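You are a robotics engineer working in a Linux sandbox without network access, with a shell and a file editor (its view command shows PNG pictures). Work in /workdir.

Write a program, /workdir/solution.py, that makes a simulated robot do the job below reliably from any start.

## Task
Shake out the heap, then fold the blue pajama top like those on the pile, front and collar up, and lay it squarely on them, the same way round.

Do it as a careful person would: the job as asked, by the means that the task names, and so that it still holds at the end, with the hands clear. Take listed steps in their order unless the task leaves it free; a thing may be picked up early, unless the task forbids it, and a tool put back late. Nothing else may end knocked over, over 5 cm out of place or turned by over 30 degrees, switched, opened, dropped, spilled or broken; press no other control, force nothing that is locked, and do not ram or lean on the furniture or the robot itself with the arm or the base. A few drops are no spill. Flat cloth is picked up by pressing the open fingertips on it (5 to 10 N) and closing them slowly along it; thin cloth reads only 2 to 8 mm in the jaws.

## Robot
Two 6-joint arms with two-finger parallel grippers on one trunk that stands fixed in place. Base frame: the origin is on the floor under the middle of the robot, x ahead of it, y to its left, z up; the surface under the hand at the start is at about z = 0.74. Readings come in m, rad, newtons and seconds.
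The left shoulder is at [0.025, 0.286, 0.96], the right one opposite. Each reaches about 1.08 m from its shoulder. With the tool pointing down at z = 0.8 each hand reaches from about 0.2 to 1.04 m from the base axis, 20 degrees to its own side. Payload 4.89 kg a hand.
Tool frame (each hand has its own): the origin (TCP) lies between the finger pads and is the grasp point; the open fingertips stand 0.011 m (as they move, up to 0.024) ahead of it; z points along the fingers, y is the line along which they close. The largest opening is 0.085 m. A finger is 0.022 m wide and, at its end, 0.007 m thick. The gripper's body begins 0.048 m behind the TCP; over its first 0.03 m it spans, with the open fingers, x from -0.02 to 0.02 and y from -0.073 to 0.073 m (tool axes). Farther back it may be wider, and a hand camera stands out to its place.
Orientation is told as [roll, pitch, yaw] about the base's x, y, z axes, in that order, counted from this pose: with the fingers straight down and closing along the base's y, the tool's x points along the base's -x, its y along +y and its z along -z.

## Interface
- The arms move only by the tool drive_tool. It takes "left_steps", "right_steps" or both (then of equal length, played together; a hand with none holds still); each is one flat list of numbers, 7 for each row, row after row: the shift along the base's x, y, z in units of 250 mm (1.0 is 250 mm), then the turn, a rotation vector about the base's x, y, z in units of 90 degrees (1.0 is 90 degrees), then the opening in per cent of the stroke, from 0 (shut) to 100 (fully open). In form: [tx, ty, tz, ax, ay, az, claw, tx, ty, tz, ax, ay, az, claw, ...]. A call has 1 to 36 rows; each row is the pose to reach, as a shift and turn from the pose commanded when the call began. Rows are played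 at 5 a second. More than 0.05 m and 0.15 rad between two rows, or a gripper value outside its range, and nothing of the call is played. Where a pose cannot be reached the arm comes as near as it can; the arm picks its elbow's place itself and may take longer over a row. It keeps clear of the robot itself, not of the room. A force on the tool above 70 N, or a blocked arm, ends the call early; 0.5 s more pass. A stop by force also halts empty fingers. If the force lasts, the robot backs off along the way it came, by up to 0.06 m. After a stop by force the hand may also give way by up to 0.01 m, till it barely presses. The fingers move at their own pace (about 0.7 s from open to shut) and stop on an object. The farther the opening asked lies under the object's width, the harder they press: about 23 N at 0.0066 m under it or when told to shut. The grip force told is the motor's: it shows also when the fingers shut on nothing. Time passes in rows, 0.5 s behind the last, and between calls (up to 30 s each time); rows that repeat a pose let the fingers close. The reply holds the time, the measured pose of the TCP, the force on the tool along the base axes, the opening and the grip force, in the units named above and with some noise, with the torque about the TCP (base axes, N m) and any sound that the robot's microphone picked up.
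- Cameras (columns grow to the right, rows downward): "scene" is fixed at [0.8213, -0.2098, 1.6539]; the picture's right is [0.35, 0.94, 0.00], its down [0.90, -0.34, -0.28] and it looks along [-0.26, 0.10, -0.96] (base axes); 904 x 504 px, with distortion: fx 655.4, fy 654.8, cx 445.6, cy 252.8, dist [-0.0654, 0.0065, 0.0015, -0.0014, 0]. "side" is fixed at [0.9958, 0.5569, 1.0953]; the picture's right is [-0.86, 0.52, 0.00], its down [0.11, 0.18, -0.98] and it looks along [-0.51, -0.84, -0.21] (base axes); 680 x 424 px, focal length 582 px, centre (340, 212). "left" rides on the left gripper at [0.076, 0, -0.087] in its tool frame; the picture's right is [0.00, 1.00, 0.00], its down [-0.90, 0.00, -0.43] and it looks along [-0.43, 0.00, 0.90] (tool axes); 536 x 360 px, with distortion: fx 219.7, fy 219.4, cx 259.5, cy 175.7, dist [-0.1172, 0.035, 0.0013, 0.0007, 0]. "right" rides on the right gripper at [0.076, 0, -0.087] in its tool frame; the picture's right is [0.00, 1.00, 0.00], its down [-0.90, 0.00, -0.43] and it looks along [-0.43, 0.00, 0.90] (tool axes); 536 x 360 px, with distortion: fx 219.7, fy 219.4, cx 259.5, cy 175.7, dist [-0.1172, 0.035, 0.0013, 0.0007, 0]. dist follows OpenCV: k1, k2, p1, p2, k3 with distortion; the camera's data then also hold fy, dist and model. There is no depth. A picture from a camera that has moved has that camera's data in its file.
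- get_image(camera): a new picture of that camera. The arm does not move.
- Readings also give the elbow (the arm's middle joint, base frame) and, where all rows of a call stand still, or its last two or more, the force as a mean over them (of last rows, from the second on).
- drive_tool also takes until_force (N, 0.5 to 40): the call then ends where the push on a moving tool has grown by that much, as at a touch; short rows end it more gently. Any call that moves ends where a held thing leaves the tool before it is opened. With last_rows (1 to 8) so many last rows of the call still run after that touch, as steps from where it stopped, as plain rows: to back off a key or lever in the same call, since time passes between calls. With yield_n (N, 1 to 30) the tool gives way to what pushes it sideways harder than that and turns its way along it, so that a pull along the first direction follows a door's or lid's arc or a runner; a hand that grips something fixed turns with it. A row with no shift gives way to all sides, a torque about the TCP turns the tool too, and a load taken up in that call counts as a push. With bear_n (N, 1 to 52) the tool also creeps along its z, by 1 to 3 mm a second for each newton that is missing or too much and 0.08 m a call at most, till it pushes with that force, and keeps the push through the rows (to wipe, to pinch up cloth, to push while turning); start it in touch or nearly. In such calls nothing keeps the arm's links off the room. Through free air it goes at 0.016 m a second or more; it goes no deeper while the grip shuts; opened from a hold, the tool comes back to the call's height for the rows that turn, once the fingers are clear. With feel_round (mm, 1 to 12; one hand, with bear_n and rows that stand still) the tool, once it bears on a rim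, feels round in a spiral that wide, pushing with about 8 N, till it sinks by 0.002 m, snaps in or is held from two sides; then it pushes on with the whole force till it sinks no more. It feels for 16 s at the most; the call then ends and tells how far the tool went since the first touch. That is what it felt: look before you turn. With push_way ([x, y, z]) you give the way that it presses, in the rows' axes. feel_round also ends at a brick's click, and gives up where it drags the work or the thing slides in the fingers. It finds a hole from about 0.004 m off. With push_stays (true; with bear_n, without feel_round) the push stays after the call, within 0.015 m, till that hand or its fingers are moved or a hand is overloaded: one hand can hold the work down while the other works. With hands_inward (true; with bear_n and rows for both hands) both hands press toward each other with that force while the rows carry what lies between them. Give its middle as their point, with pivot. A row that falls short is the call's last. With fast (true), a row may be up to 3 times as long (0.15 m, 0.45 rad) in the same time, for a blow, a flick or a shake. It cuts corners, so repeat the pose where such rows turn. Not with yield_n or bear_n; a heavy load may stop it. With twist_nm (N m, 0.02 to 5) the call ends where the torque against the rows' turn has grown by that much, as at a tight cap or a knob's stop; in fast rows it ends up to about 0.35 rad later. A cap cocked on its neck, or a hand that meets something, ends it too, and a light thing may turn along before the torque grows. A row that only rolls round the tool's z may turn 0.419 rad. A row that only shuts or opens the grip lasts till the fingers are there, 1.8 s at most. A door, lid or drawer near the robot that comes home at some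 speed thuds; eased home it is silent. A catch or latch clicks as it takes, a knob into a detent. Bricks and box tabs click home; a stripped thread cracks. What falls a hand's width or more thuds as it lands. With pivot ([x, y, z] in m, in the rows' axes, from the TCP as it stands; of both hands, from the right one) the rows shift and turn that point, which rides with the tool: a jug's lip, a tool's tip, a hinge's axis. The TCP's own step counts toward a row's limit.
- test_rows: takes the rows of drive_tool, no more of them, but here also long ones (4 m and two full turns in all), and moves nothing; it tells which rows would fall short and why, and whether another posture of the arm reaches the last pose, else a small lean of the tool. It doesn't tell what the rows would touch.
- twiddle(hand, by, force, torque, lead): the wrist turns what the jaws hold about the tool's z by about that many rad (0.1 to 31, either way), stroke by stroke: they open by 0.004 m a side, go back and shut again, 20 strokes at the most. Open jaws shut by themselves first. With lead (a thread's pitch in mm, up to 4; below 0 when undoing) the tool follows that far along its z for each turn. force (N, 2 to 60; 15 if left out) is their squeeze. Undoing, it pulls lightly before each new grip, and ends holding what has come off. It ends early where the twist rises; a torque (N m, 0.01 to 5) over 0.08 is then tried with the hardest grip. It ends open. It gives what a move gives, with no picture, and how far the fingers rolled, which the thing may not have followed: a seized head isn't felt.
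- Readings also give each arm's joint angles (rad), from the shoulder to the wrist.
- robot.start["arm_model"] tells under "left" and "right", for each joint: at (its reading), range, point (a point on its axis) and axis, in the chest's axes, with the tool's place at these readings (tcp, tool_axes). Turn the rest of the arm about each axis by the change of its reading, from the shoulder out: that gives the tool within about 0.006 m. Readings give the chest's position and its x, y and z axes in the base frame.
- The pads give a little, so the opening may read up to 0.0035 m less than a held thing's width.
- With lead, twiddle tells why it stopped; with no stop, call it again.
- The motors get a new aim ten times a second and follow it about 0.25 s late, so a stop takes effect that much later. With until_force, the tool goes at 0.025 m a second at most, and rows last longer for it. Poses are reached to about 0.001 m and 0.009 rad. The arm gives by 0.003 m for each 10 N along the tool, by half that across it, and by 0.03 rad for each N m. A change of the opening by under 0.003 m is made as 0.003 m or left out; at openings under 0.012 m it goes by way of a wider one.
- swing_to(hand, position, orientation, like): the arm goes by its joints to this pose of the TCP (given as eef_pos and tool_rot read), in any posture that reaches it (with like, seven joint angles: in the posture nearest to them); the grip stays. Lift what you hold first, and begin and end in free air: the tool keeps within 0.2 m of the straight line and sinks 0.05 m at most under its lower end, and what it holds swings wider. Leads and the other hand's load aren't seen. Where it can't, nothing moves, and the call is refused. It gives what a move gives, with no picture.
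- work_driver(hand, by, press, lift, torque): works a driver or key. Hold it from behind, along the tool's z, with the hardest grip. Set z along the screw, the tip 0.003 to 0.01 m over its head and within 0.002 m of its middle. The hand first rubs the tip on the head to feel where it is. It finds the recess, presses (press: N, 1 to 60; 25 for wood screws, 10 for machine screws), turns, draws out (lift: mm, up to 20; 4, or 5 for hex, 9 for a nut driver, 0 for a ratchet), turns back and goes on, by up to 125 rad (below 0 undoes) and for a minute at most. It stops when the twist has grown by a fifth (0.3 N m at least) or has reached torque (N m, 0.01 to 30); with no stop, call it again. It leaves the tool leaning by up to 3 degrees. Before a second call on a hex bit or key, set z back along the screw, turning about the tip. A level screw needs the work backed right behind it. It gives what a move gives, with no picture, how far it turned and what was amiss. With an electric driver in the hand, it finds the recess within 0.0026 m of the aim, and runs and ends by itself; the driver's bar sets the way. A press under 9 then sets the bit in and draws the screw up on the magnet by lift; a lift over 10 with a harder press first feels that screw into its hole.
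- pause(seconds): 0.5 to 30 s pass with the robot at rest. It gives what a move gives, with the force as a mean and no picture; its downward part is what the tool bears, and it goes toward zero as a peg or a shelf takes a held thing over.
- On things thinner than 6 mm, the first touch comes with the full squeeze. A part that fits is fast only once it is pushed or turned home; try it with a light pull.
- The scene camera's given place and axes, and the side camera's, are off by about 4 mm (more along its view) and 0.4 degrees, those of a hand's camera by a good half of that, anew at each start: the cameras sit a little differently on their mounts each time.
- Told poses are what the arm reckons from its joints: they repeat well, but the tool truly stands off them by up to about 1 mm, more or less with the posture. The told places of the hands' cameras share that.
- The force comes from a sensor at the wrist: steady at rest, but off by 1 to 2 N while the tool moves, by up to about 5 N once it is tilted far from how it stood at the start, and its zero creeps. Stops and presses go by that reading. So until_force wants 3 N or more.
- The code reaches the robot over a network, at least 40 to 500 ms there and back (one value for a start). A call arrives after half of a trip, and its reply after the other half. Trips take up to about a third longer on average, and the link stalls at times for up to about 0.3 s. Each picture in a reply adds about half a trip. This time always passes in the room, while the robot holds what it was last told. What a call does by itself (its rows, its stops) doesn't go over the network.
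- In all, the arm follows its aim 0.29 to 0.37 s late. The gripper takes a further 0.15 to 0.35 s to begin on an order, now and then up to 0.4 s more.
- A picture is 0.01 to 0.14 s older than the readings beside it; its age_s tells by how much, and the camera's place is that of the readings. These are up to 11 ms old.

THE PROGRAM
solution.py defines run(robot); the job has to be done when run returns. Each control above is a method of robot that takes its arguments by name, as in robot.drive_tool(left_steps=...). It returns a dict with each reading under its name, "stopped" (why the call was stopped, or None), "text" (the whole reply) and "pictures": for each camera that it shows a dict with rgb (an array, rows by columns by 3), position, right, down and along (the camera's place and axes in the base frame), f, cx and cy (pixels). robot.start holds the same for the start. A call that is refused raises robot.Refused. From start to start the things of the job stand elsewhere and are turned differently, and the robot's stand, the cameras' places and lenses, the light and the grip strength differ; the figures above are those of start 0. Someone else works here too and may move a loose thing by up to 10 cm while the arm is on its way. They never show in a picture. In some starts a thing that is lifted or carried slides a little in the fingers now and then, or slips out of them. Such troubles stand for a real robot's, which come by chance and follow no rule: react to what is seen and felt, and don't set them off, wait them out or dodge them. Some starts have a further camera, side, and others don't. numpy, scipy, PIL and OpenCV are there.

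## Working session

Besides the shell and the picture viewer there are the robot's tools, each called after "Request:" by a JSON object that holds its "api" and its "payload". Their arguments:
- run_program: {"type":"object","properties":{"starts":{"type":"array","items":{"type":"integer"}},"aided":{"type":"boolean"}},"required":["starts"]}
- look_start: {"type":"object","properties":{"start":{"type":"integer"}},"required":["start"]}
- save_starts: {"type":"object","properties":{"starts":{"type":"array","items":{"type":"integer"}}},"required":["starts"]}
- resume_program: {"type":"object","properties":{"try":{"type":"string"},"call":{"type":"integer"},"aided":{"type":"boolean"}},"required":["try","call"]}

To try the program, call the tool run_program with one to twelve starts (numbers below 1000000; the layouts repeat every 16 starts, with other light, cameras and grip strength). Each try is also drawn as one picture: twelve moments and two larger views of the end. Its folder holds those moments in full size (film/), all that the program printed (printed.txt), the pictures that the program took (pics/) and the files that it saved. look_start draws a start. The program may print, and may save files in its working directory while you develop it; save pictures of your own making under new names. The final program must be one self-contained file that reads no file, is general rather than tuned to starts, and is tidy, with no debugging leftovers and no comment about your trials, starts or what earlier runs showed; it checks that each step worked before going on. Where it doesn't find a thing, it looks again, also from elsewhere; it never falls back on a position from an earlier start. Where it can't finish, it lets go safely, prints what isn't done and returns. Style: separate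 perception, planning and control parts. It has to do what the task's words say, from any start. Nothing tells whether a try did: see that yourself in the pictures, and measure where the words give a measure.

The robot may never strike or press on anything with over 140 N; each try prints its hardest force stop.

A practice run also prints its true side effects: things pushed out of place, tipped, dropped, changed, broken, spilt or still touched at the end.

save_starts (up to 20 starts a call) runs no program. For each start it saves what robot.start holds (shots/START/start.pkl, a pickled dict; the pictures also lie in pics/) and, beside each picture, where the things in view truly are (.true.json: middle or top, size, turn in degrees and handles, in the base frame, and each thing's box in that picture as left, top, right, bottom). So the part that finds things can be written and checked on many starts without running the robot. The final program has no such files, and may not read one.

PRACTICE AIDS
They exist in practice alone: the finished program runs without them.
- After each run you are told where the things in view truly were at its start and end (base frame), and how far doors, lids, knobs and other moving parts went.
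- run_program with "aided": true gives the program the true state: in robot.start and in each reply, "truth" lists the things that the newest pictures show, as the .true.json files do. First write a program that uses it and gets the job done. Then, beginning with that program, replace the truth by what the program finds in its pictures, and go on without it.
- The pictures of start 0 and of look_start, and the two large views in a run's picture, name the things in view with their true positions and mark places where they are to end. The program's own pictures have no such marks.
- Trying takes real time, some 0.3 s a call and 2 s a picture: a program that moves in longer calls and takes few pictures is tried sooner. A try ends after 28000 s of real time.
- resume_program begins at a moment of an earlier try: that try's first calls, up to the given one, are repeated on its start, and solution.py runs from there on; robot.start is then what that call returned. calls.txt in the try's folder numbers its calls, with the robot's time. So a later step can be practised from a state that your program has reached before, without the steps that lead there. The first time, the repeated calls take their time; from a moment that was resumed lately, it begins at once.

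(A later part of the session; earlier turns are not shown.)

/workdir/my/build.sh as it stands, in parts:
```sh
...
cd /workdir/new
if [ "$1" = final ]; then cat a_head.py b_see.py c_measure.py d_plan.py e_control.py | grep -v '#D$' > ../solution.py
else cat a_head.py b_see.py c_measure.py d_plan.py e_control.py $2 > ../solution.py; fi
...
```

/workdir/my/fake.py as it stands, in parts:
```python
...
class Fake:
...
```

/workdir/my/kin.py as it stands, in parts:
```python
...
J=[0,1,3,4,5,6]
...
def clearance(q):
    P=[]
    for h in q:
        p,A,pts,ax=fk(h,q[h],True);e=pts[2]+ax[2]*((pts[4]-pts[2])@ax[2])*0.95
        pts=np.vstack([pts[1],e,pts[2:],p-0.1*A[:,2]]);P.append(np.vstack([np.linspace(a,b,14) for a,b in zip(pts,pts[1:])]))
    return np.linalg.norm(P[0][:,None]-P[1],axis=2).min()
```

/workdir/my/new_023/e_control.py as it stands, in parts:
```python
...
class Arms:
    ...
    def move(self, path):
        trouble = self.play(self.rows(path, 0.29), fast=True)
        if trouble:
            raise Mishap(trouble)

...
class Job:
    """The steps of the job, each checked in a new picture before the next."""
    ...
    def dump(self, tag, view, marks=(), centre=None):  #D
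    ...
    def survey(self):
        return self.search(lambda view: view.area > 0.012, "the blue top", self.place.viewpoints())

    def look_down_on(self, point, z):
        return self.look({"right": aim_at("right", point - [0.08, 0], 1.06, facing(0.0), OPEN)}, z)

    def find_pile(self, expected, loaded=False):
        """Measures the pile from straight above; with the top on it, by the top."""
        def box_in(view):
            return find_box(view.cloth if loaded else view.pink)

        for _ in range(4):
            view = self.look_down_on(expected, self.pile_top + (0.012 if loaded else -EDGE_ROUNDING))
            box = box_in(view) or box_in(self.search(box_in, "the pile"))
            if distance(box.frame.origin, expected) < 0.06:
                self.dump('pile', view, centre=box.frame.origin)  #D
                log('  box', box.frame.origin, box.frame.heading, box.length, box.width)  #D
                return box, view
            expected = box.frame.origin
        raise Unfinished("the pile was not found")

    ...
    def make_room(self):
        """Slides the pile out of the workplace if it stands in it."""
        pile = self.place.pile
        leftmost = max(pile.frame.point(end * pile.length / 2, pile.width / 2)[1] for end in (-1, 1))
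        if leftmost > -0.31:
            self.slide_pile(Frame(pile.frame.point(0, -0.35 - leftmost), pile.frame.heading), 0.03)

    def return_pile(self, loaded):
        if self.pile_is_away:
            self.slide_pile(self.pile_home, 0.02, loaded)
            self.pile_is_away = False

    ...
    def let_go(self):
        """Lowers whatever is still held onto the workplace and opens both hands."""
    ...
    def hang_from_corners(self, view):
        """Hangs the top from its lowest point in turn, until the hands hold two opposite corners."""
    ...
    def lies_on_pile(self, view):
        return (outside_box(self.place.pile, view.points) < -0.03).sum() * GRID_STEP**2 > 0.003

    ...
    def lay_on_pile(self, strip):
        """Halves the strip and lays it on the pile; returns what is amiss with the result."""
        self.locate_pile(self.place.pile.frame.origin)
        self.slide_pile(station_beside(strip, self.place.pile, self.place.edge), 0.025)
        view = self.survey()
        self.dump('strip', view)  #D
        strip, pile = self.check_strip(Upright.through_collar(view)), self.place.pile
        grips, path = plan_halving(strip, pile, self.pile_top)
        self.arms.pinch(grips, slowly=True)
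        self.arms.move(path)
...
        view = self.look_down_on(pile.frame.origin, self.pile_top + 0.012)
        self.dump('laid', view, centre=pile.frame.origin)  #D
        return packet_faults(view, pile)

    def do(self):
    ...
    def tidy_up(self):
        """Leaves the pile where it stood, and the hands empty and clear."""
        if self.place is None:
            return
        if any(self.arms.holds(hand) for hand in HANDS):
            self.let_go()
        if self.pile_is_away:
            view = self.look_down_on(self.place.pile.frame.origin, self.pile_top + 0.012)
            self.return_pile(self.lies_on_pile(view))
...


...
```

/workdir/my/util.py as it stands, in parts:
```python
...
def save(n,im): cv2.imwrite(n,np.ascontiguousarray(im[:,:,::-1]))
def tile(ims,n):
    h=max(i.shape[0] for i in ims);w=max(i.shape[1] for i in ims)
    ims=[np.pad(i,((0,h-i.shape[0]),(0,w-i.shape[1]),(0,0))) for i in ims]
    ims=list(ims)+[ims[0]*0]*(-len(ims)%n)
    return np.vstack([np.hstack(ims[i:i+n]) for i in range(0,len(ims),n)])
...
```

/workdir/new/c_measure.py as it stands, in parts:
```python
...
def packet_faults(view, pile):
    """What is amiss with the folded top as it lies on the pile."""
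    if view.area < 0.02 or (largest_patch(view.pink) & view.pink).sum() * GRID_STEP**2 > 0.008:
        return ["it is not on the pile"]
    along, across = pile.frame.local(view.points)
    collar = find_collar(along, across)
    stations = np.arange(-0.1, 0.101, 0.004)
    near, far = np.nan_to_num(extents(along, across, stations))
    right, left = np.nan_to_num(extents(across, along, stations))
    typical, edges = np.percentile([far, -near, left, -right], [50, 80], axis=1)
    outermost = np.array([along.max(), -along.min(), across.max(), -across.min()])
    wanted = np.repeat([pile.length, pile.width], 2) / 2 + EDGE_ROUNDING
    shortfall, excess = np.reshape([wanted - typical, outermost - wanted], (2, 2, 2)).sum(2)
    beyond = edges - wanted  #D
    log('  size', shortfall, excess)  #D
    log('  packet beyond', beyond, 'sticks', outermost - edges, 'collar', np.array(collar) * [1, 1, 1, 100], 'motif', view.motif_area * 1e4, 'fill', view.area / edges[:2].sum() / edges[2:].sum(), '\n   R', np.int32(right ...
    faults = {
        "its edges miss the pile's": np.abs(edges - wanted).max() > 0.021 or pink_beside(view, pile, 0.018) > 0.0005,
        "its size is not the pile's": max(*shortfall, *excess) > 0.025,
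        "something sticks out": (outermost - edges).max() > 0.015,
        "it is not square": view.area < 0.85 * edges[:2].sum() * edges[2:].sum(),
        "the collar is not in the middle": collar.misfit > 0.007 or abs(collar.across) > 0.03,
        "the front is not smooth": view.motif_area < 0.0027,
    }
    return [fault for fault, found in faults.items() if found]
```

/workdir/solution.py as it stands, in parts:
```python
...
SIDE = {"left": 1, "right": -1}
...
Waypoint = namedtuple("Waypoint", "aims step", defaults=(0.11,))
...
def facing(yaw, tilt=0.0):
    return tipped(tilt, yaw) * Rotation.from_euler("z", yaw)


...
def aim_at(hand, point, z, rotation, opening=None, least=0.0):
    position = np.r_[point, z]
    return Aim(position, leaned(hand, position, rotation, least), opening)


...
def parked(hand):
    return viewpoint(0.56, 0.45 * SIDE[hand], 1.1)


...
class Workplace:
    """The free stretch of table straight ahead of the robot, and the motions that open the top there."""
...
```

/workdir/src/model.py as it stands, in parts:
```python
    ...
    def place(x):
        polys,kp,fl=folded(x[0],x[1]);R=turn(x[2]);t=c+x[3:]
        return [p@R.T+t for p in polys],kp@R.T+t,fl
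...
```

View /workdir/my/m0.png

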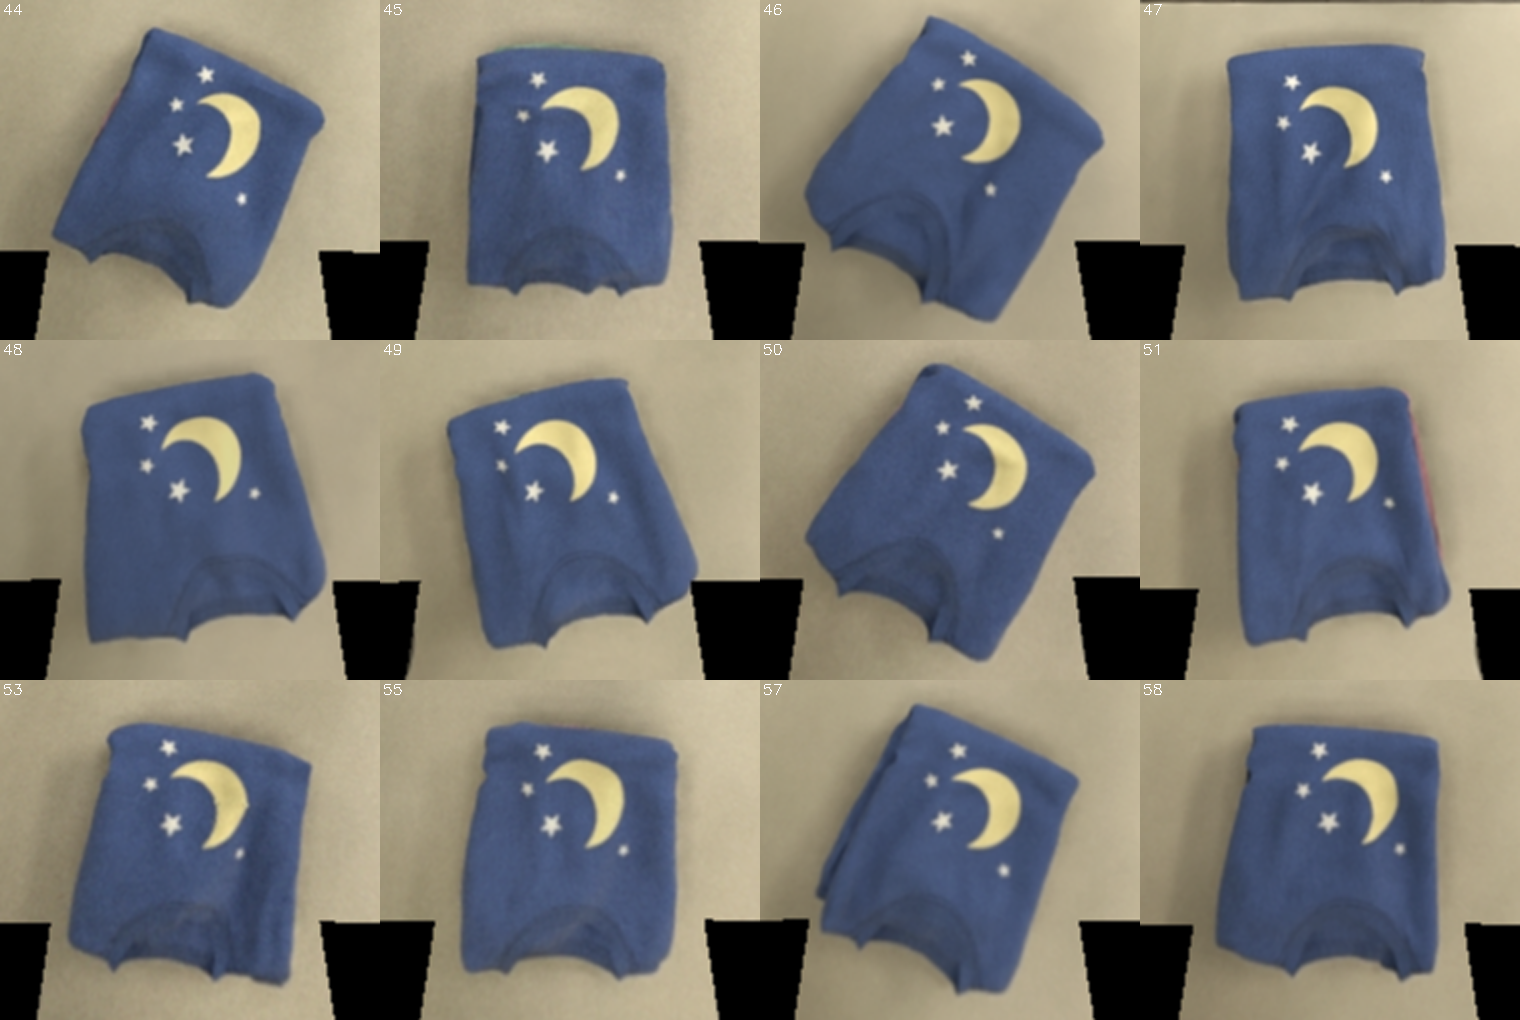

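```bash
cd /workdir; python3 - <<'EOF'
def sub(f,a,b):
    s=open('new/'+f).read();assert s.count(a)==1,(f,a,s.count(a));open('new/'+f,'w').write(s.replace(a,b))
sub('c_measure.py','abs(collar.across) > 0.03,','abs(collar.across) > 0.022,')
sub('e_control.py','''    def find_pile(self''','''    def look_at_packet(self):
        return self.look_down_on(self.place.pile.frame.origin, self.pile_top + 0.012)

    def find_pile(self''')
sub('e_control.py','''        view = self.look_down_on(pile.frame.origin, self.pile_top + 0.012)
        self.dump('laid', view, centre=pile.frame.origin)  #D
        return packet_faults(view, pile)
''','''        view = self.look_at_packet()  #D
        self.dump('laid', view, centre=pile.frame.origin)  #D
        return packet_faults(view, pile)  #D
        return packet_faults(self.look_at_packet(), pile)
''')
sub('e_control.py','''            view = self.look_down_on(self.place.pile.frame.origin, self.pile_top + 0.012)
            self.return_pile(self.lies_on_pile(view))
''','''            self.return_pile(self.lies_on_pile(self.look_at_packet()))
            self.undone = self.undone or packet_faults(self.look_at_packet(), self.place.pile)
''')
EOF
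my/build.sh final; awk 'length>120{print FILENAME": "FNR": "length}' solution.py; python3 -m pyflakes solution.py 2>&1 | head; grep -nE "log\(|#D|dump|open\(|import time|\.calls|truth" solution.py; sed -n '/^# Control/,$p' solution.py
```

```text
1366 ../solution.py
python3.13: No module named pyflakes
181:        level = np.log(cv2.GaussianBlur(image.astype(np.float32), (0, 0), 1.2).sum(-1) + 20)
423:    level = np.log(view.image.sum(-1) + 20)
# Control
# ======================================================================================


class Arms:
    """Plays waypoints on the two arms and keeps track of what they were last told."""

    def __init__(self, robot):
        self.robot, self.reading = robot, robot.start
        self.aims = {hand: self.measured(hand, min(self.gap(hand), OPEN)) for hand in HANDS}

    def measured(self, hand, opening):
        return Aim(np.array(self.reading[hand + "_eef_pos"], float),
                   Rotation.from_euler("xyz", self.reading[hand + "_tool_rot"]), opening)

    def position(self, hand):
        return self.aims[hand].position

    def gap(self, hand):
        return self.reading[hand + "_finger_gap"]

    def holds(self, hand):
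        return self.aims[hand].opening == 0 and self.gap(hand) > 0.0012

    def rows(self, path, most_turn):
        """For each hand that moves, its aim in every row."""
        now = {hand: self.aims[hand] for hand in HANDS if any(hand in waypoint.aims for waypoint in path)}
        rows = {hand: [] for hand in now}
        for waypoint in path:
            goals = {hand: Aim(*(old if new is None else new for old, new in zip(aim, waypoint.aims.get(hand, aim))))
                     for hand, aim in now.items()}
            turns = {hand: (goals[hand].rotation * aim.rotation.inv()).as_rotvec() for hand, aim in now.items()}
            count = 1 + int(max(max(distance(goals[hand].position, aim.position) / waypoint.step,
                                    np.linalg.norm(turns[hand]) / most_turn) for hand, aim in now.items()))
            for hand, aim in now.items():
                for share in np.arange(1, count) / count:
                    position = aim.position + share * (goals[hand].position - aim.position)
                    rotation = Rotation.from_rotvec(share * turns[hand]) * aim.rotation
                    rows[hand].append(Aim(position, leaned(hand, position, rotation, most=0.16, reach=0.808),
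                                          aim.opening + share * (goals[hand].opening - aim.opening)))
                rows[hand].append(goals[hand])
            now = goals
        return rows

    def steps(self, hand, rows):
        start = self.aims[hand]
        return [float(value) for row in rows for value in (
            *(row.position - start.position) / 0.25,
            *(row.rotation * start.rotation.inv()).as_rotvec() / (np.pi / 2),
            np.clip(row.opening / OPEN * 100, 0, 100))]

    def play(self, rows, **options):
        """Returns why the rows were not played to their end, or None."""
        for first in range(0, max(map(len, rows.values())), 36):
            part = {hand: aims[first:first + 36] for hand, aims in rows.items()}
            try:
                self.reading = self.robot.drive_tool(
                    **{hand + "_steps": self.steps(hand, aims) for hand, aims in part.items()}, **options)
            except self.robot.Refused as refusal:
                return str(refusal)
            short = any(distance(aims[-1].position, self.reading[hand + "_eef_pos"]) > 0.02
                        for hand, aims in part.items())
            if short or self.reading["stopped"]:
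                for hand in part:
                    gap = self.gap(hand)
                    self.aims[hand] = self.measured(hand, 0.0 if gap < 0.018 else min(gap, OPEN))
                return self.reading["stopped"] or "an arm fell short"
            self.aims.update({hand: aims[-1] for hand, aims in part.items()})
        return None

    def move(self, path):
        trouble = self.play(self.rows(path, 0.29), fast=True)
        if trouble:
            raise Mishap(trouble)

    def feel(self, path, force):
        """Moves slowly until the force grows by so much, and tells whether it did."""
        trouble = self.play(self.rows(path, 0.07), until_force=force)
        if trouble and "as much as was asked" not in trouble:
            raise Mishap(trouble)
        return bool(trouble)

    def pinch(self, grips, z=TABLE_Z, before=(), slowly=False):
        self.move([*before, *pinch_path(grips, z, slowly)])
        if not all(self.holds(hand) for hand in grips):
            raise Mishap("a pinch came up empty")

    def keep_clear(self, path):
        """Whether the arms could follow a path without meeting each other."""
        steps = {hand + "_steps": self.steps(hand, aims[:36]) for hand, aims in self.rows(path, 0.29).items()}
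        try:
            return "other arm" not in self.robot.test_rows(**steps)["text"]
        except self.robot.Refused:
            return True

    def go_free(self, aims):
        """Takes empty hands up from the table and to their aims; if they are hindered, parts them first."""
        for attempt in range(4):
            rise = {hand: Aim(np.maximum(self.position(hand), [-np.inf, -np.inf, TABLE_Z + 0.14])) for hand in aims}
            if not self.play(self.rows([Waypoint(rise), Waypoint(aims)], 0.29), fast=True):
                for hand, aim in aims.items():
                    if distance(aim.position, self.reading[hand + "_eef_pos"]) > 0.0015:
                        self.aims[hand] = self.measured(hand, aim.opening)
                return
            # The nearer hand may be under the other arm, so it leaves first.
            for hand in sorted(HANDS, key=lambda hand: self.position(hand)[0]):
                if self.play(self.rows([Waypoint({hand: parked(hand)})], 0.29), fast=True) and attempt:
                    self.swing(hand, parked(hand))
        raise Unfinished("an arm is blocked")

    def swing(self, hand, aim):
        if self.position(hand)[2] < TABLE_Z + 0.12:
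            return
        try:
            self.reading = self.robot.swing_to(
                hand=hand, position=aim.position.tolist(), orientation=aim.rotation.as_euler("xyz").tolist(),
                like=list(self.robot.start[hand + "_joint angles"]))
        except self.robot.Refused:
            return
        self.aims[hand] = self.measured(hand, self.aims[hand].opening)

    def pictures(self, hands):
        return [self.robot.get_image(camera=hand)["pictures"][hand] for hand in hands]


class Job:
    """The steps of the job, each checked in a new picture before the next."""

    def __init__(self, robot):
        self.arms = Arms(robot)
        self.fitter = ShapeFitter()
        self.place = None
        self.pile_top = TABLE_Z + 0.04
        self.pile_home = None
        self.pile_is_away = False
        self.hangs = 0
        self.undone = [NOT_FOLDED]

    # ---- Looking ----

    def look(self, aims, z=TABLE_Z + 0.005):
        self.arms.go_free(aims)
        return TopView(self.arms.pictures(list(aims)), z)

    def search(self, found, what, first=None):
        """Looks from one pair of places after another until a view shows what is sought."""
        places = [{"left": viewpoint(x, left, z), "right": viewpoint(x, right, z)}
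                  for x, left, right, z in [(0.58, 0.25, -0.35, 1.17), (0.68, 0.0, -0.55, 1.22),
                                            (0.55, 0.45, -0.1, 1.25)]]
        for aims in ([first] if first else []) + places:
            view = self.look(aims)
            if found(view):
                return view
        raise Unfinished(what + " was not found")

    def survey(self):
        return self.search(lambda view: view.area > 0.012, "the blue top", self.place.viewpoints())

    def look_down_on(self, point, z):
        return self.look({"right": aim_at("right", point - [0.08, 0], 1.06, facing(0.0), OPEN)}, z)

    def look_at_packet(self):
        return self.look_down_on(self.place.pile.frame.origin, self.pile_top + 0.012)

    def find_pile(self, expected, loaded=False):
        """Measures the pile from straight above; with the top on it, by the top."""
        def box_in(view):
            return find_box(view.cloth if loaded else view.pink)

        for _ in range(4):
            view = self.look_down_on(expected, self.pile_top + (0.012 if loaded else -EDGE_ROUNDING))
            box = box_in(view) or box_in(self.search(box_in, "the pile"))
            if distance(box.frame.origin, expected) < 0.06:
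                return box, view
            expected = box.frame.origin
        raise Unfinished("the pile was not found")

    def locate_pile(self, expected, loaded=False):
        self.place.pile = self.place.pile._replace(frame=self.find_pile(expected, loaded)[0].frame)

    def get_bearings(self):
        """Finds the heap, the table's edge and the pile, and feels how high the pile is."""
        view = self.search(lambda v: v.area > 0.012 and find_box(v.pink) and find_table_edge(v),
                           "the heap, the pile or the table's edge")
        edge, centre = find_table_edge(view), find_box(view.pink).frame.origin
        self.arms.go_free({"right": Aim(np.r_[centre, TABLE_Z + 0.11], facing(0.0), OPEN)})
        if self.arms.feel([Waypoint({"right": Aim(np.r_[centre, TABLE_Z + 0.025])}, 0.02)], 4):
            self.pile_top = self.arms.position("right")[2] - 0.01
        pile, view = self.find_pile(centre)
        if not collar_is_at_far_end(view, pile):
            raise Unfinished("the pile's collars do not point away from the robot")
        self.place = Workplace(edge, pile)

    # ---- Sliding the pile ----

    def slide_pile(self, goal, tolerance, loaded=False):
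        for _ in range(7):
            pile = self.place.pile
            push = plan_push(pile, goal, tolerance)
            if push is None:
                return
            if not self.pile_is_away:
                self.pile_home, self.pile_is_away = pile.frame, True
            approach, descent, stroke = push_paths(pile, push)
            expected = pile.frame.origin
            try:
                self.arms.move([Waypoint({"left": parked("left"), **approach[0].aims}), *approach[1:]])
                if self.arms.feel(descent, 6):
                    raise Mishap("the fingers came down on something")
                expected = expected + push.travel * direction(
                    pile.frame.heading + push.quarters * np.pi / 2 + push.turn / 2)
                self.arms.move(stroke)
            except Mishap as mishap:
                print("Pushing the pile was cut short:", mishap)
            self.locate_pile(expected, loaded)
        raise Mishap("the pile does not slide where it should")

    def make_room(self):
        """Slides the pile out of the workplace if it stands in it."""
        pile = self.place.pile
        leftmost = max(pile.frame.point(end * pile.length / 2, pile.width / 2)[1] for end in (-1, 1))
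        if leftmost > -0.31:
            self.slide_pile(Frame(pile.frame.point(0, -0.35 - leftmost), pile.frame.heading), 0.03)

    def return_pile(self, loaded):
        if self.pile_is_away:
            self.slide_pile(self.pile_home, 0.02, loaded)
            self.pile_is_away = False

    # ---- Shaking out ----

    def let_go(self):
        """Lowers whatever is still held onto the workplace and opens both hands."""
        holders = [hand for hand in HANDS if self.arms.holds(hand) and self.arms.position(hand)[2] > TABLE_Z + 0.1]
        try:
            if holders:
                free = {hand: parked(hand) for hand in HANDS if hand not in holders}
                points = {hand: [self.place.edge + 0.22, 0.08 + 0.12 * SIDE[hand]] for hand in holders}
                yaws = {hand: np.clip(self.arms.aims[hand].rotation.as_euler("xyz")[2], -1.6, 1.6)
                        for hand in holders}
                self.arms.move([Waypoint(free), *[
                    Waypoint({hand: aim_at(hand, points[hand], TABLE_Z + above, facing(yaws[hand]))
                              for hand in holders}) for above in (0.42, 0.08)]])
        except Mishap as mishap:
            print("Lowering the top was cut short:", mishap)
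        self.arms.play(self.arms.rows(release_path(0.05), 0.29), fast=True)

    def hang_from_corners(self, view):
        """Hangs the top from its lowest point in turn, until the hands hold two opposite corners."""
        arms, place = self.arms, self.place
        choice = place.first_grip(view, self.hangs)
        self.hangs += 1
        if choice is None:
            raise Unfinished("no part of the top can be pinched")
        hand, grip = choice
        arms.pinch({hand: grip}, before=[Waypoint({OTHER[hand]: parked(OTHER[hand])})])
        for turn in range(5):
            other = OTHER[hand]
            arms.move([*release_path(0.045, [other]),
                       *place.trail_path(hand, arms.position(hand), grip.yaw, 0.18 if turn else 0.12)])
            view = TopView(arms.pictures([other]), TABLE_Z + 0.005)
            if view.area < 0.01 or not arms.holds(hand):
                raise Mishap("the top slipped out of the hand")
            chord = distance(arms.position(hand), np.r_[place.trailing_tip(view, hand, 0).point, TABLE_Z + 0.02])
            opposite = chord > (0.445 if turn else 0.47) or turn == 4
            tip = place.trailing_tip(view, hand, 0 if opposite or not turn else 0.9 * (-1)**(turn + self.hangs))
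            held, grip = grip, tip_grip(other, tip)
            if grip is None or not place.admits(tip):
                raise Mishap("the end of the top is out of reach")
            arms.pinch({other: grip})
            if opposite:
                held = held._replace(yaw=np.clip(held.yaw, -0.8, 0.8), inward=-SIDE[hand] * np.pi / 2)
                self.spread(place.lay("tips", {hand: held, other: grip}), chord - 0.03)
                return
            hand = other

    def spread(self, lay, span):
        """With both hands holding: lifts the top, draws it taut, shakes it and lays it out."""
        arms, spreader = self.arms, Spreader(lay, self.place.edge)
        arms.move(spreader.lift_path({hand: arms.position(hand) for hand in HANDS}, span))
        arms.feel(spreader.tauten_path(), 3)
        if not all(arms.holds(hand) for hand in HANDS):
            raise Mishap("the top slipped out of a hand")
        arms.move(spreader.lay_path(min(distance(*map(arms.position, HANDS)) - 0.014, 0.52)))

    def choose_lay(self, view, top, history):
        """The next lay, given the names of those since the last hang; None to hang the top again."""
        if view.area < 0.06 or len(history) > 6:
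            return None
        lie = top.lie() if history[-1:] == ["hem"] and top.is_evident() else self.fitter.fit(view)
        if lie.match < min(0.72 + 0.035 * len(history), 0.86):
            return None
        avoided = history[-1] if history else None
        if avoided == "hem" and history[-2:] != ["hem", "hem"] and top.length > LEAST_LENGTH:
            hem = lie.corners[::3]
            if all(hem) and distance(hem[0].point, hem[1].point) > 0.3:
                avoided = None
        lay = self.first_playable(self.place.lays_by_corners(lie, avoided))
        if lay is None or history[-2:] == [lay.name] * 2:
            return None if history.count("tips") > 1 else self.first_playable(self.place.lays_by_tips(view))
        return lay

    def first_playable(self, lays):
        for lay in lays:
            pinch = pinch_path(lay.grips, TABLE_Z, False)
            positions = {hand: aim.position for hand, aim in pinch[-1].aims.items()}
            if self.arms.keep_clear(pinch + Spreader(lay, self.place.edge).lift_path(positions, slack_span(lay))):
                return lay
        return None

    def shake_out(self):
        """Works the top until it lies flat, front up, with its hem toward the robot."""
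        history, hem_lays = None, 0
        while self.arms.reading["time"] < TIME_ALLOWED:
            view = self.survey()
            if pink_beside(TopView(view.pictures, self.pile_top), self.place.pile, 0.03) > 0.004:
                self.locate_pile(self.place.pile.frame.origin)
            top = Upright.through_collar(view)
            faults = flat_faults(top, min(hem_lays / 4, 1))
            if not faults and all(side_grips(top, side, self.place.pile) for side in (1, -1)):
                return top
            try:
                if self.lies_on_pile(view):
                    self.take_off_pile(view)
                    continue
                lay = None if history is None else self.choose_lay(view, top, history)
                if lay is None:
                    self.make_room()
                    history = []
                    self.hang_from_corners(view)
                else:
                    history.append(lay.name)
                    hem_lays += lay.name == "hem"
                    self.arms.pinch(lay.grips)
                    self.spread(lay, slack_span(lay))
            except Mishap as mishap:
                print("Shaking out was cut short:", mishap)
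                self.let_go()
        raise Unfinished("it did not come to lie flat in many attempts")

    def lies_on_pile(self, view):
        return (outside_box(self.place.pile, view.points) < -0.03).sum() * GRID_STEP**2 > 0.003

    def take_off_pile(self, view):
        """Lifts the top off the pile and puts it down in the workplace."""
        pile = self.place.pile
        points = TopView(view.pictures, self.pile_top + 0.01).points
        point = points[np.argmin(outside_box(pile, points))]
        grip = plan_grip("right", point, pile.frame.across, pile.frame.along, 0.05, 1.5)
        if grip is None:
            raise Unfinished("the top lies out of reach on the pile")
        self.arms.pinch({"right": grip}, self.pile_top + 0.004, [Waypoint({"left": parked("left")})],
                        slowly=True)
        self.arms.move([Waypoint({"right": aim_at("right", point, self.pile_top + 0.45, facing(grip.yaw))}, 0.07)])
        self.let_go()
        self.locate_pile(pile.frame.origin)

    # ---- Folding ----

    def fold_sides(self, top):
        """Folds each side under, and again if it still sticks out."""
        for side in (1, -1):
            for _ in range(3):
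                grips = side_grips(top, side, self.place.pile)
                if grips is None:
                    raise Mishap("the shoulder is out of reach")
                self.arms.pinch(grips, slowly=True)
                self.arms.move(side_fold_path(top, side, grips))
                top = top.followed(self.survey(), -side)
                if not top.is_evident():
                    raise Mishap("the top came out of shape")
                if (side * top.across).max() < self.place.pile.width / 2 + 0.022:
                    break
        return top

    def check_strip(self, top):
        strip = top.between_sides()
        faults = strip_faults(strip, self.place.pile)
        if faults:
            raise Mishap(", ".join(faults))
        return strip

    def lay_on_pile(self, strip):
        """Halves the strip and lays it on the pile; returns what is amiss with the result."""
        self.locate_pile(self.place.pile.frame.origin)
        self.slide_pile(station_beside(strip, self.place.pile, self.place.edge), 0.025)
        view = self.survey()
        strip, pile = self.check_strip(Upright.through_collar(view)), self.place.pile
        grips, path = plan_halving(strip, pile, self.pile_top)
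        self.arms.pinch(grips, slowly=True)
        self.arms.move(path)
        self.arms.go_free({"left": parked("left")})
        return packet_faults(self.look_at_packet(), pile)

    def do(self):
        self.get_bearings()
        while True:
            try:
                strip = self.check_strip(self.fold_sides(self.shake_out()))
                self.undone = self.lay_on_pile(strip)
                if not self.undone or self.arms.reading["time"] > TIME_ALLOWED - TIME_FOR_A_FOLD:
                    return
                print("The top will be folded again:", ", ".join(self.undone))
                self.undone = [NOT_FOLDED]
            except Mishap as mishap:
                print("Folding was cut short:", mishap)
                self.let_go()

    def tidy_up(self):
        """Leaves the pile where it stood, and the hands empty and clear."""
        if self.place is None:
            return
        if any(self.arms.holds(hand) for hand in HANDS):
            self.let_go()
        if self.pile_is_away:
            self.return_pile(self.lies_on_pile(self.look_at_packet()))
            self.undone = self.undone or packet_faults(self.look_at_packet(), self.place.pile)
        self.arms.go_free({hand: parked(hand) for hand in HANDS})


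def run(robot):
    job = Job(robot)
    for stage in (job.do, job.tidy_up):
        try:
            stage()
        except (Mishap, Unfinished) as trouble:
            job.undone.append(str(trouble))
    if job.pile_is_away:
        job.undone.append("the pile is not back in its place")
    print("Not done: " + "; ".join(job.undone) if job.undone else "The top lies folded on the pile.")
```

```bash
cd /workdir/my; grep -B3 -A1 "MISHAP" ../runs/023_start57/log.txt ../runs/023_start50/log.txt | cut -c1-250; python3 - <<'EOF'
from util import *
import glob
fs=[glob.glob('/workdir/runs/023_start%s/v%02d*.png'%a)[0] for a in [(57,1),(57,3),(57,4),(50,17),(50,18),(50,19)]]
print(fs)
save('m0.png',tile([cv2.imread(f)[:,:,::-1] for f in fs],3))
EOF
```

```text
../runs/023_start57/log.txt-  -> hang ['it is not spread with the collar away from the robot']
../runs/023_start57/log.txt-  pinch ('right', [0.882, -0.064, 0.231, 0.0])
../runs/023_start57/log.txt-  pinched #11 t=17 l p[0.5603, 0.4506, 1.0999] F[0.2, -0.6, 0.4] gap 0.0851| r p[0.8826, -0.0645, 0.7638] F[-0.5, 0.2, -0.4] gap 0.0000|
../runs/023_start57/log.txt:  MISHAP a pinch came up empty
../runs/023_start57/log.txt-  drift left 0.002
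--
../runs/023_start50/log.txt-  box [0.728, -0.452] 0.0 0.224 0.2
../runs/023_start50/log.txt-  pinch ('left', [0.85, -0.078, -0.197, 0.15])
../runs/023_start50/log.txt-  pinched #88 t=232 l p[0.8469, -0.0789, 0.7651] F[-0.5, 0.3, 0.4] gap 0.0000| r p[0.56, -0.4499, 1.0996] F[-0.3, -0.2, -0.6] gap 0.0852|
../runs/023_start50/log.txt:  MISHAP a pinch came up empty
../runs/023_start50/log.txt-  drift left 0.003
['/workdir/runs/023_start57/v01_start.png', '/workdir/runs/023_start57/v03_open.png', '/workdir/runs/023_start57/v04_open.png', '/workdir/runs/023_start50/v17_open.png', '/workdir/runs/023_start50/v18_pile.png', '/workdir/runs/023_start50/v19_open.png']
```

View /workdir/my/m0.png

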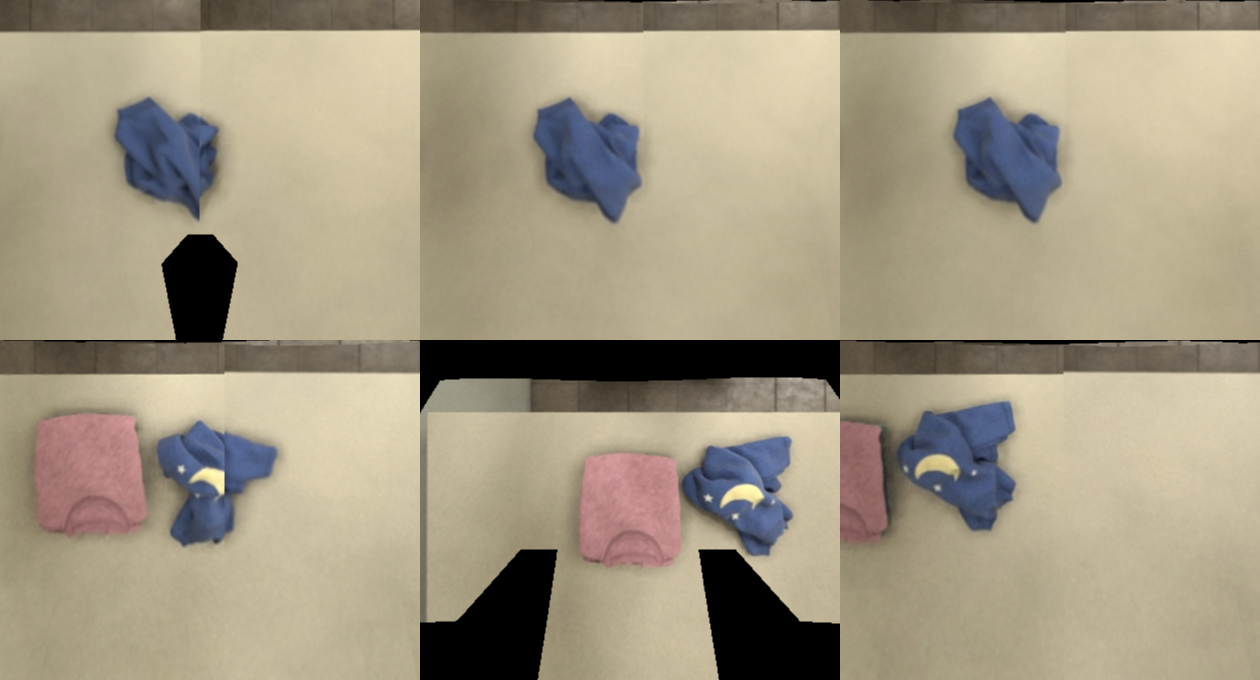

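```bash
cd /workdir; python3 - <<'EOF'
def sub(f,a,b):
    s=open('new/'+f).read();assert s.count(a)==1,(f,a,s.count(a));open('new/'+f,'w').write(s.replace(a,b))
sub('e_control.py','"""Slides the pile out of the workplace if it stands in it."""','"""Slides the pile out of the workplace if it stands in it, and tells whether it did."""')
sub('e_control.py','''pile.frame.heading), 0.03)
''','''pile.frame.heading), 0.03)
        return leftmost > -0.31
''')
sub('e_control.py','''                    self.make_room()
                    history = []
                    self.hang_from_corners(view)
''','''                    history = []
                    self.hang_from_corners(self.survey() if self.make_room() else view)
''')
sub('e_control.py','''                points = {hand: [self.place.edge + 0.22, 0.08 + 0.12 * SIDE[hand]] for hand in holders}
''','''                apart = 0.0 if free else 0.12
                points = {hand: [self.place.edge + 0.22, 0.08 + apart * SIDE[hand]] for hand in holders}
''')
sub('e_control.py','''self.pile_top + 0.004, [Waypoint({"left": parked("left")})],
                        slowly=True)''','''self.pile_top + 0.004, [Waypoint({"left": parked("left")})], slowly=True)''')
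EOF
my/build.sh final; awk 'length>120{print FILENAME": "FNR": "length}' solution.py; cd my; python3 dry.py ox 0 4 | grep -v vet | cut -c1-150; cat > t4.py <<'EOF'
from clr import *
import fake
for edge in (.52,.57):
  for yaw in (-1.5,0,1.5):
    for hs in (['right'],['left'],['left','right']):
        f=fake.Fake(0);S.ShapeFitter=lambda:None;J=S.Job(f);J.place=S.Workplace(edge,None)
        J.arms.move([S.Waypoint({h:S.aim_at(h,np.array([.72,.25*S.SIDE[h]]),1.2,S.facing(yaw),0) for h in hs})]);J.let_go();print(edge,yaw,hs,round(kin.clearance(f.q),2))
EOF
python3 t4.py; cd ..; cp -r new my/new_024
```

```text
1366 ../solution.py
== 0 0.518 [ 0.73589778 -0.62538171] (0.22833369672298431, 0.20301246643066406) 7.3
hang 30.300000000000004
0 1 ('hem', True, 0.0, [array([0.56, 0.14]), array([ 0.56, -0.15])]) 11 clear 0.29
0 0 ('side', False, 0.32, [array([0.87, 0.24]), array([0.56, 0.15])]) 13 clear 0.25
1.57 1 ('hem', True, 0.0, [array([ 0.63, -0.22]), array([ 0.92, -0.22])]) 12 clear 0.18
-1.57 1 ('hem', True, 0.0, [array([0.93, 0.22]), array([0.63, 0.22])]) 12 clear 0.18
1.57 0 ('sleeves', False, 0.0, [array([1.02, 0.09]), array([0.54, 0.09])]) 13 clear 0.16
3.14 1 ('sleeves', False, 0.0, [array([0.68, 0.24]), array([ 0.68, -0.24])]) 12 clear 0.37
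3.14 0 ('sleeves', False, 0.0, [array([0.68, 0.24]), array([ 0.68, -0.24])]) 12 clear 0.37
0.6 1 ('sleeves', False, 0.0, [array([0.72, 0.25]), array([ 0.99, -0.15])]) 12 clear 0.33
2.4 1 ('side', True, 0.32, [array([ 0.54, -0.12]), array([ 0.84, -0.26])]) 13 clear 0.26
side 178.0000000000001 clear 0.19 [np.float64(0.3), np.float64(0.0)]
side 188.70000000000016 clear 0.19 [np.float64(0.3), np.float64(0.0)]
   push [ 1.    0.38 -0.23] -> [ 0.704 -0.244] 0.0 lean 0.10
['it is not on the pile'] 223.60000000000025 clear 0.17
   push [-1.    0.38  0.23] -> [ 0.748 -0.624] 0.23 lean 0.10
end 236.80000000000027 9.17553883
== 4 0.5680000000000001 [ 0.77478915 -0.29127154] (0.22897467017173767, 0.20310799777507782) 7.1
   push [-1.    0.18  0.  ] -> [ 0.815 -0.465] 0.16 lean 0.10
hang 38.60000000000001
0 1 ('hem', True, 0.0, [array([0.61, 0.15]), array([ 0.61, -0.15])]) 10 clear 0.29
0 0 ('side', False, -0.32, [array([ 0.61, -0.15]), array([ 0.92, -0.24])]) 13 clear 0.23
1.57 1 ('hem', True, 0.0, [array([ 0.68, -0.22]), array([ 0.97, -0.22])]) 12 clear 0.21
-1.57 1 ('hem', True, 0.0, [array([0.98, 0.22]), array([0.68, 0.22])]) 12 clear 0.21
1.57 0 ('side', False, 0.32, [array([0.59, 0.09]), array([ 0.68, -0.22])]) 12 clear 0.32
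3.14 1 ('sleeves', False, 0.0, [array([0.73, 0.24]), array([ 0.73, -0.24])]) 12 clear 0.37
3.14 0 ('sleeves', False, 0.0, [array([0.73, 0.24]), array([ 0.73, -0.24])]) 12 clear 0.37
0.6 1 ('sleeves', False, 0.0, [array([0.77, 0.25]), array([ 1.04, -0.15])]) 12 clear 0.37
2.4 1 ('side', True, 0.32, [array([ 0.59, -0.12]), array([ 0.89, -0.26])]) 13 clear 0.26
side 184.90000000000006 clear 0.19 [np.float64(0.4), np.float64(0.0)]
side 195.4000000000001 clear 0.19 [np.float64(0.4), np.float64(0.0)]
   push [ 1.    0.22 -0.16] -> [ 0.797 -0.245] 0.0 lean 0.10
   push [2.   0.06 0.  ] -> [ 0.732 -0.245] 0.0 lean 0.00
['it is not on the pile'] 235.40000000000018 clear 0.17
   push [0.   0.05 0.  ] -> [ 0.785 -0.245] 0.0 lean 0.10
   push [-1.    0.05  0.16] -> [ 0.788 -0.292] 0.16 lean 0.10
end 252.30000000000024 17.598097075
0.52 -1.5 ['right'] 0.45
0.52 -1.5 ['left'] 0.54
0.52 -1.5 ['left', 'right'] 0.24
0.52 0 ['right'] 0.45
0.52 0 ['left'] 0.54
0.52 0 ['left', 'right'] 0.24
0.52 1.5 ['right'] 0.45
0.52 1.5 ['left'] 0.54
0.52 1.5 ['left', 'right'] 0.24
0.57 -1.5 ['right'] 0.46
0.57 -1.5 ['left'] 0.54
0.57 -1.5 ['left', 'right'] 0.24
0.57 0 ['right'] 0.46
0.57 0 ['left'] 0.54
0.57 0 ['left', 'right'] 0.24
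0.57 1.5 ['right'] 0.46
0.57 1.5 ['left'] 0.54
0.57 1.5 ['left', 'right'] 0.24
```

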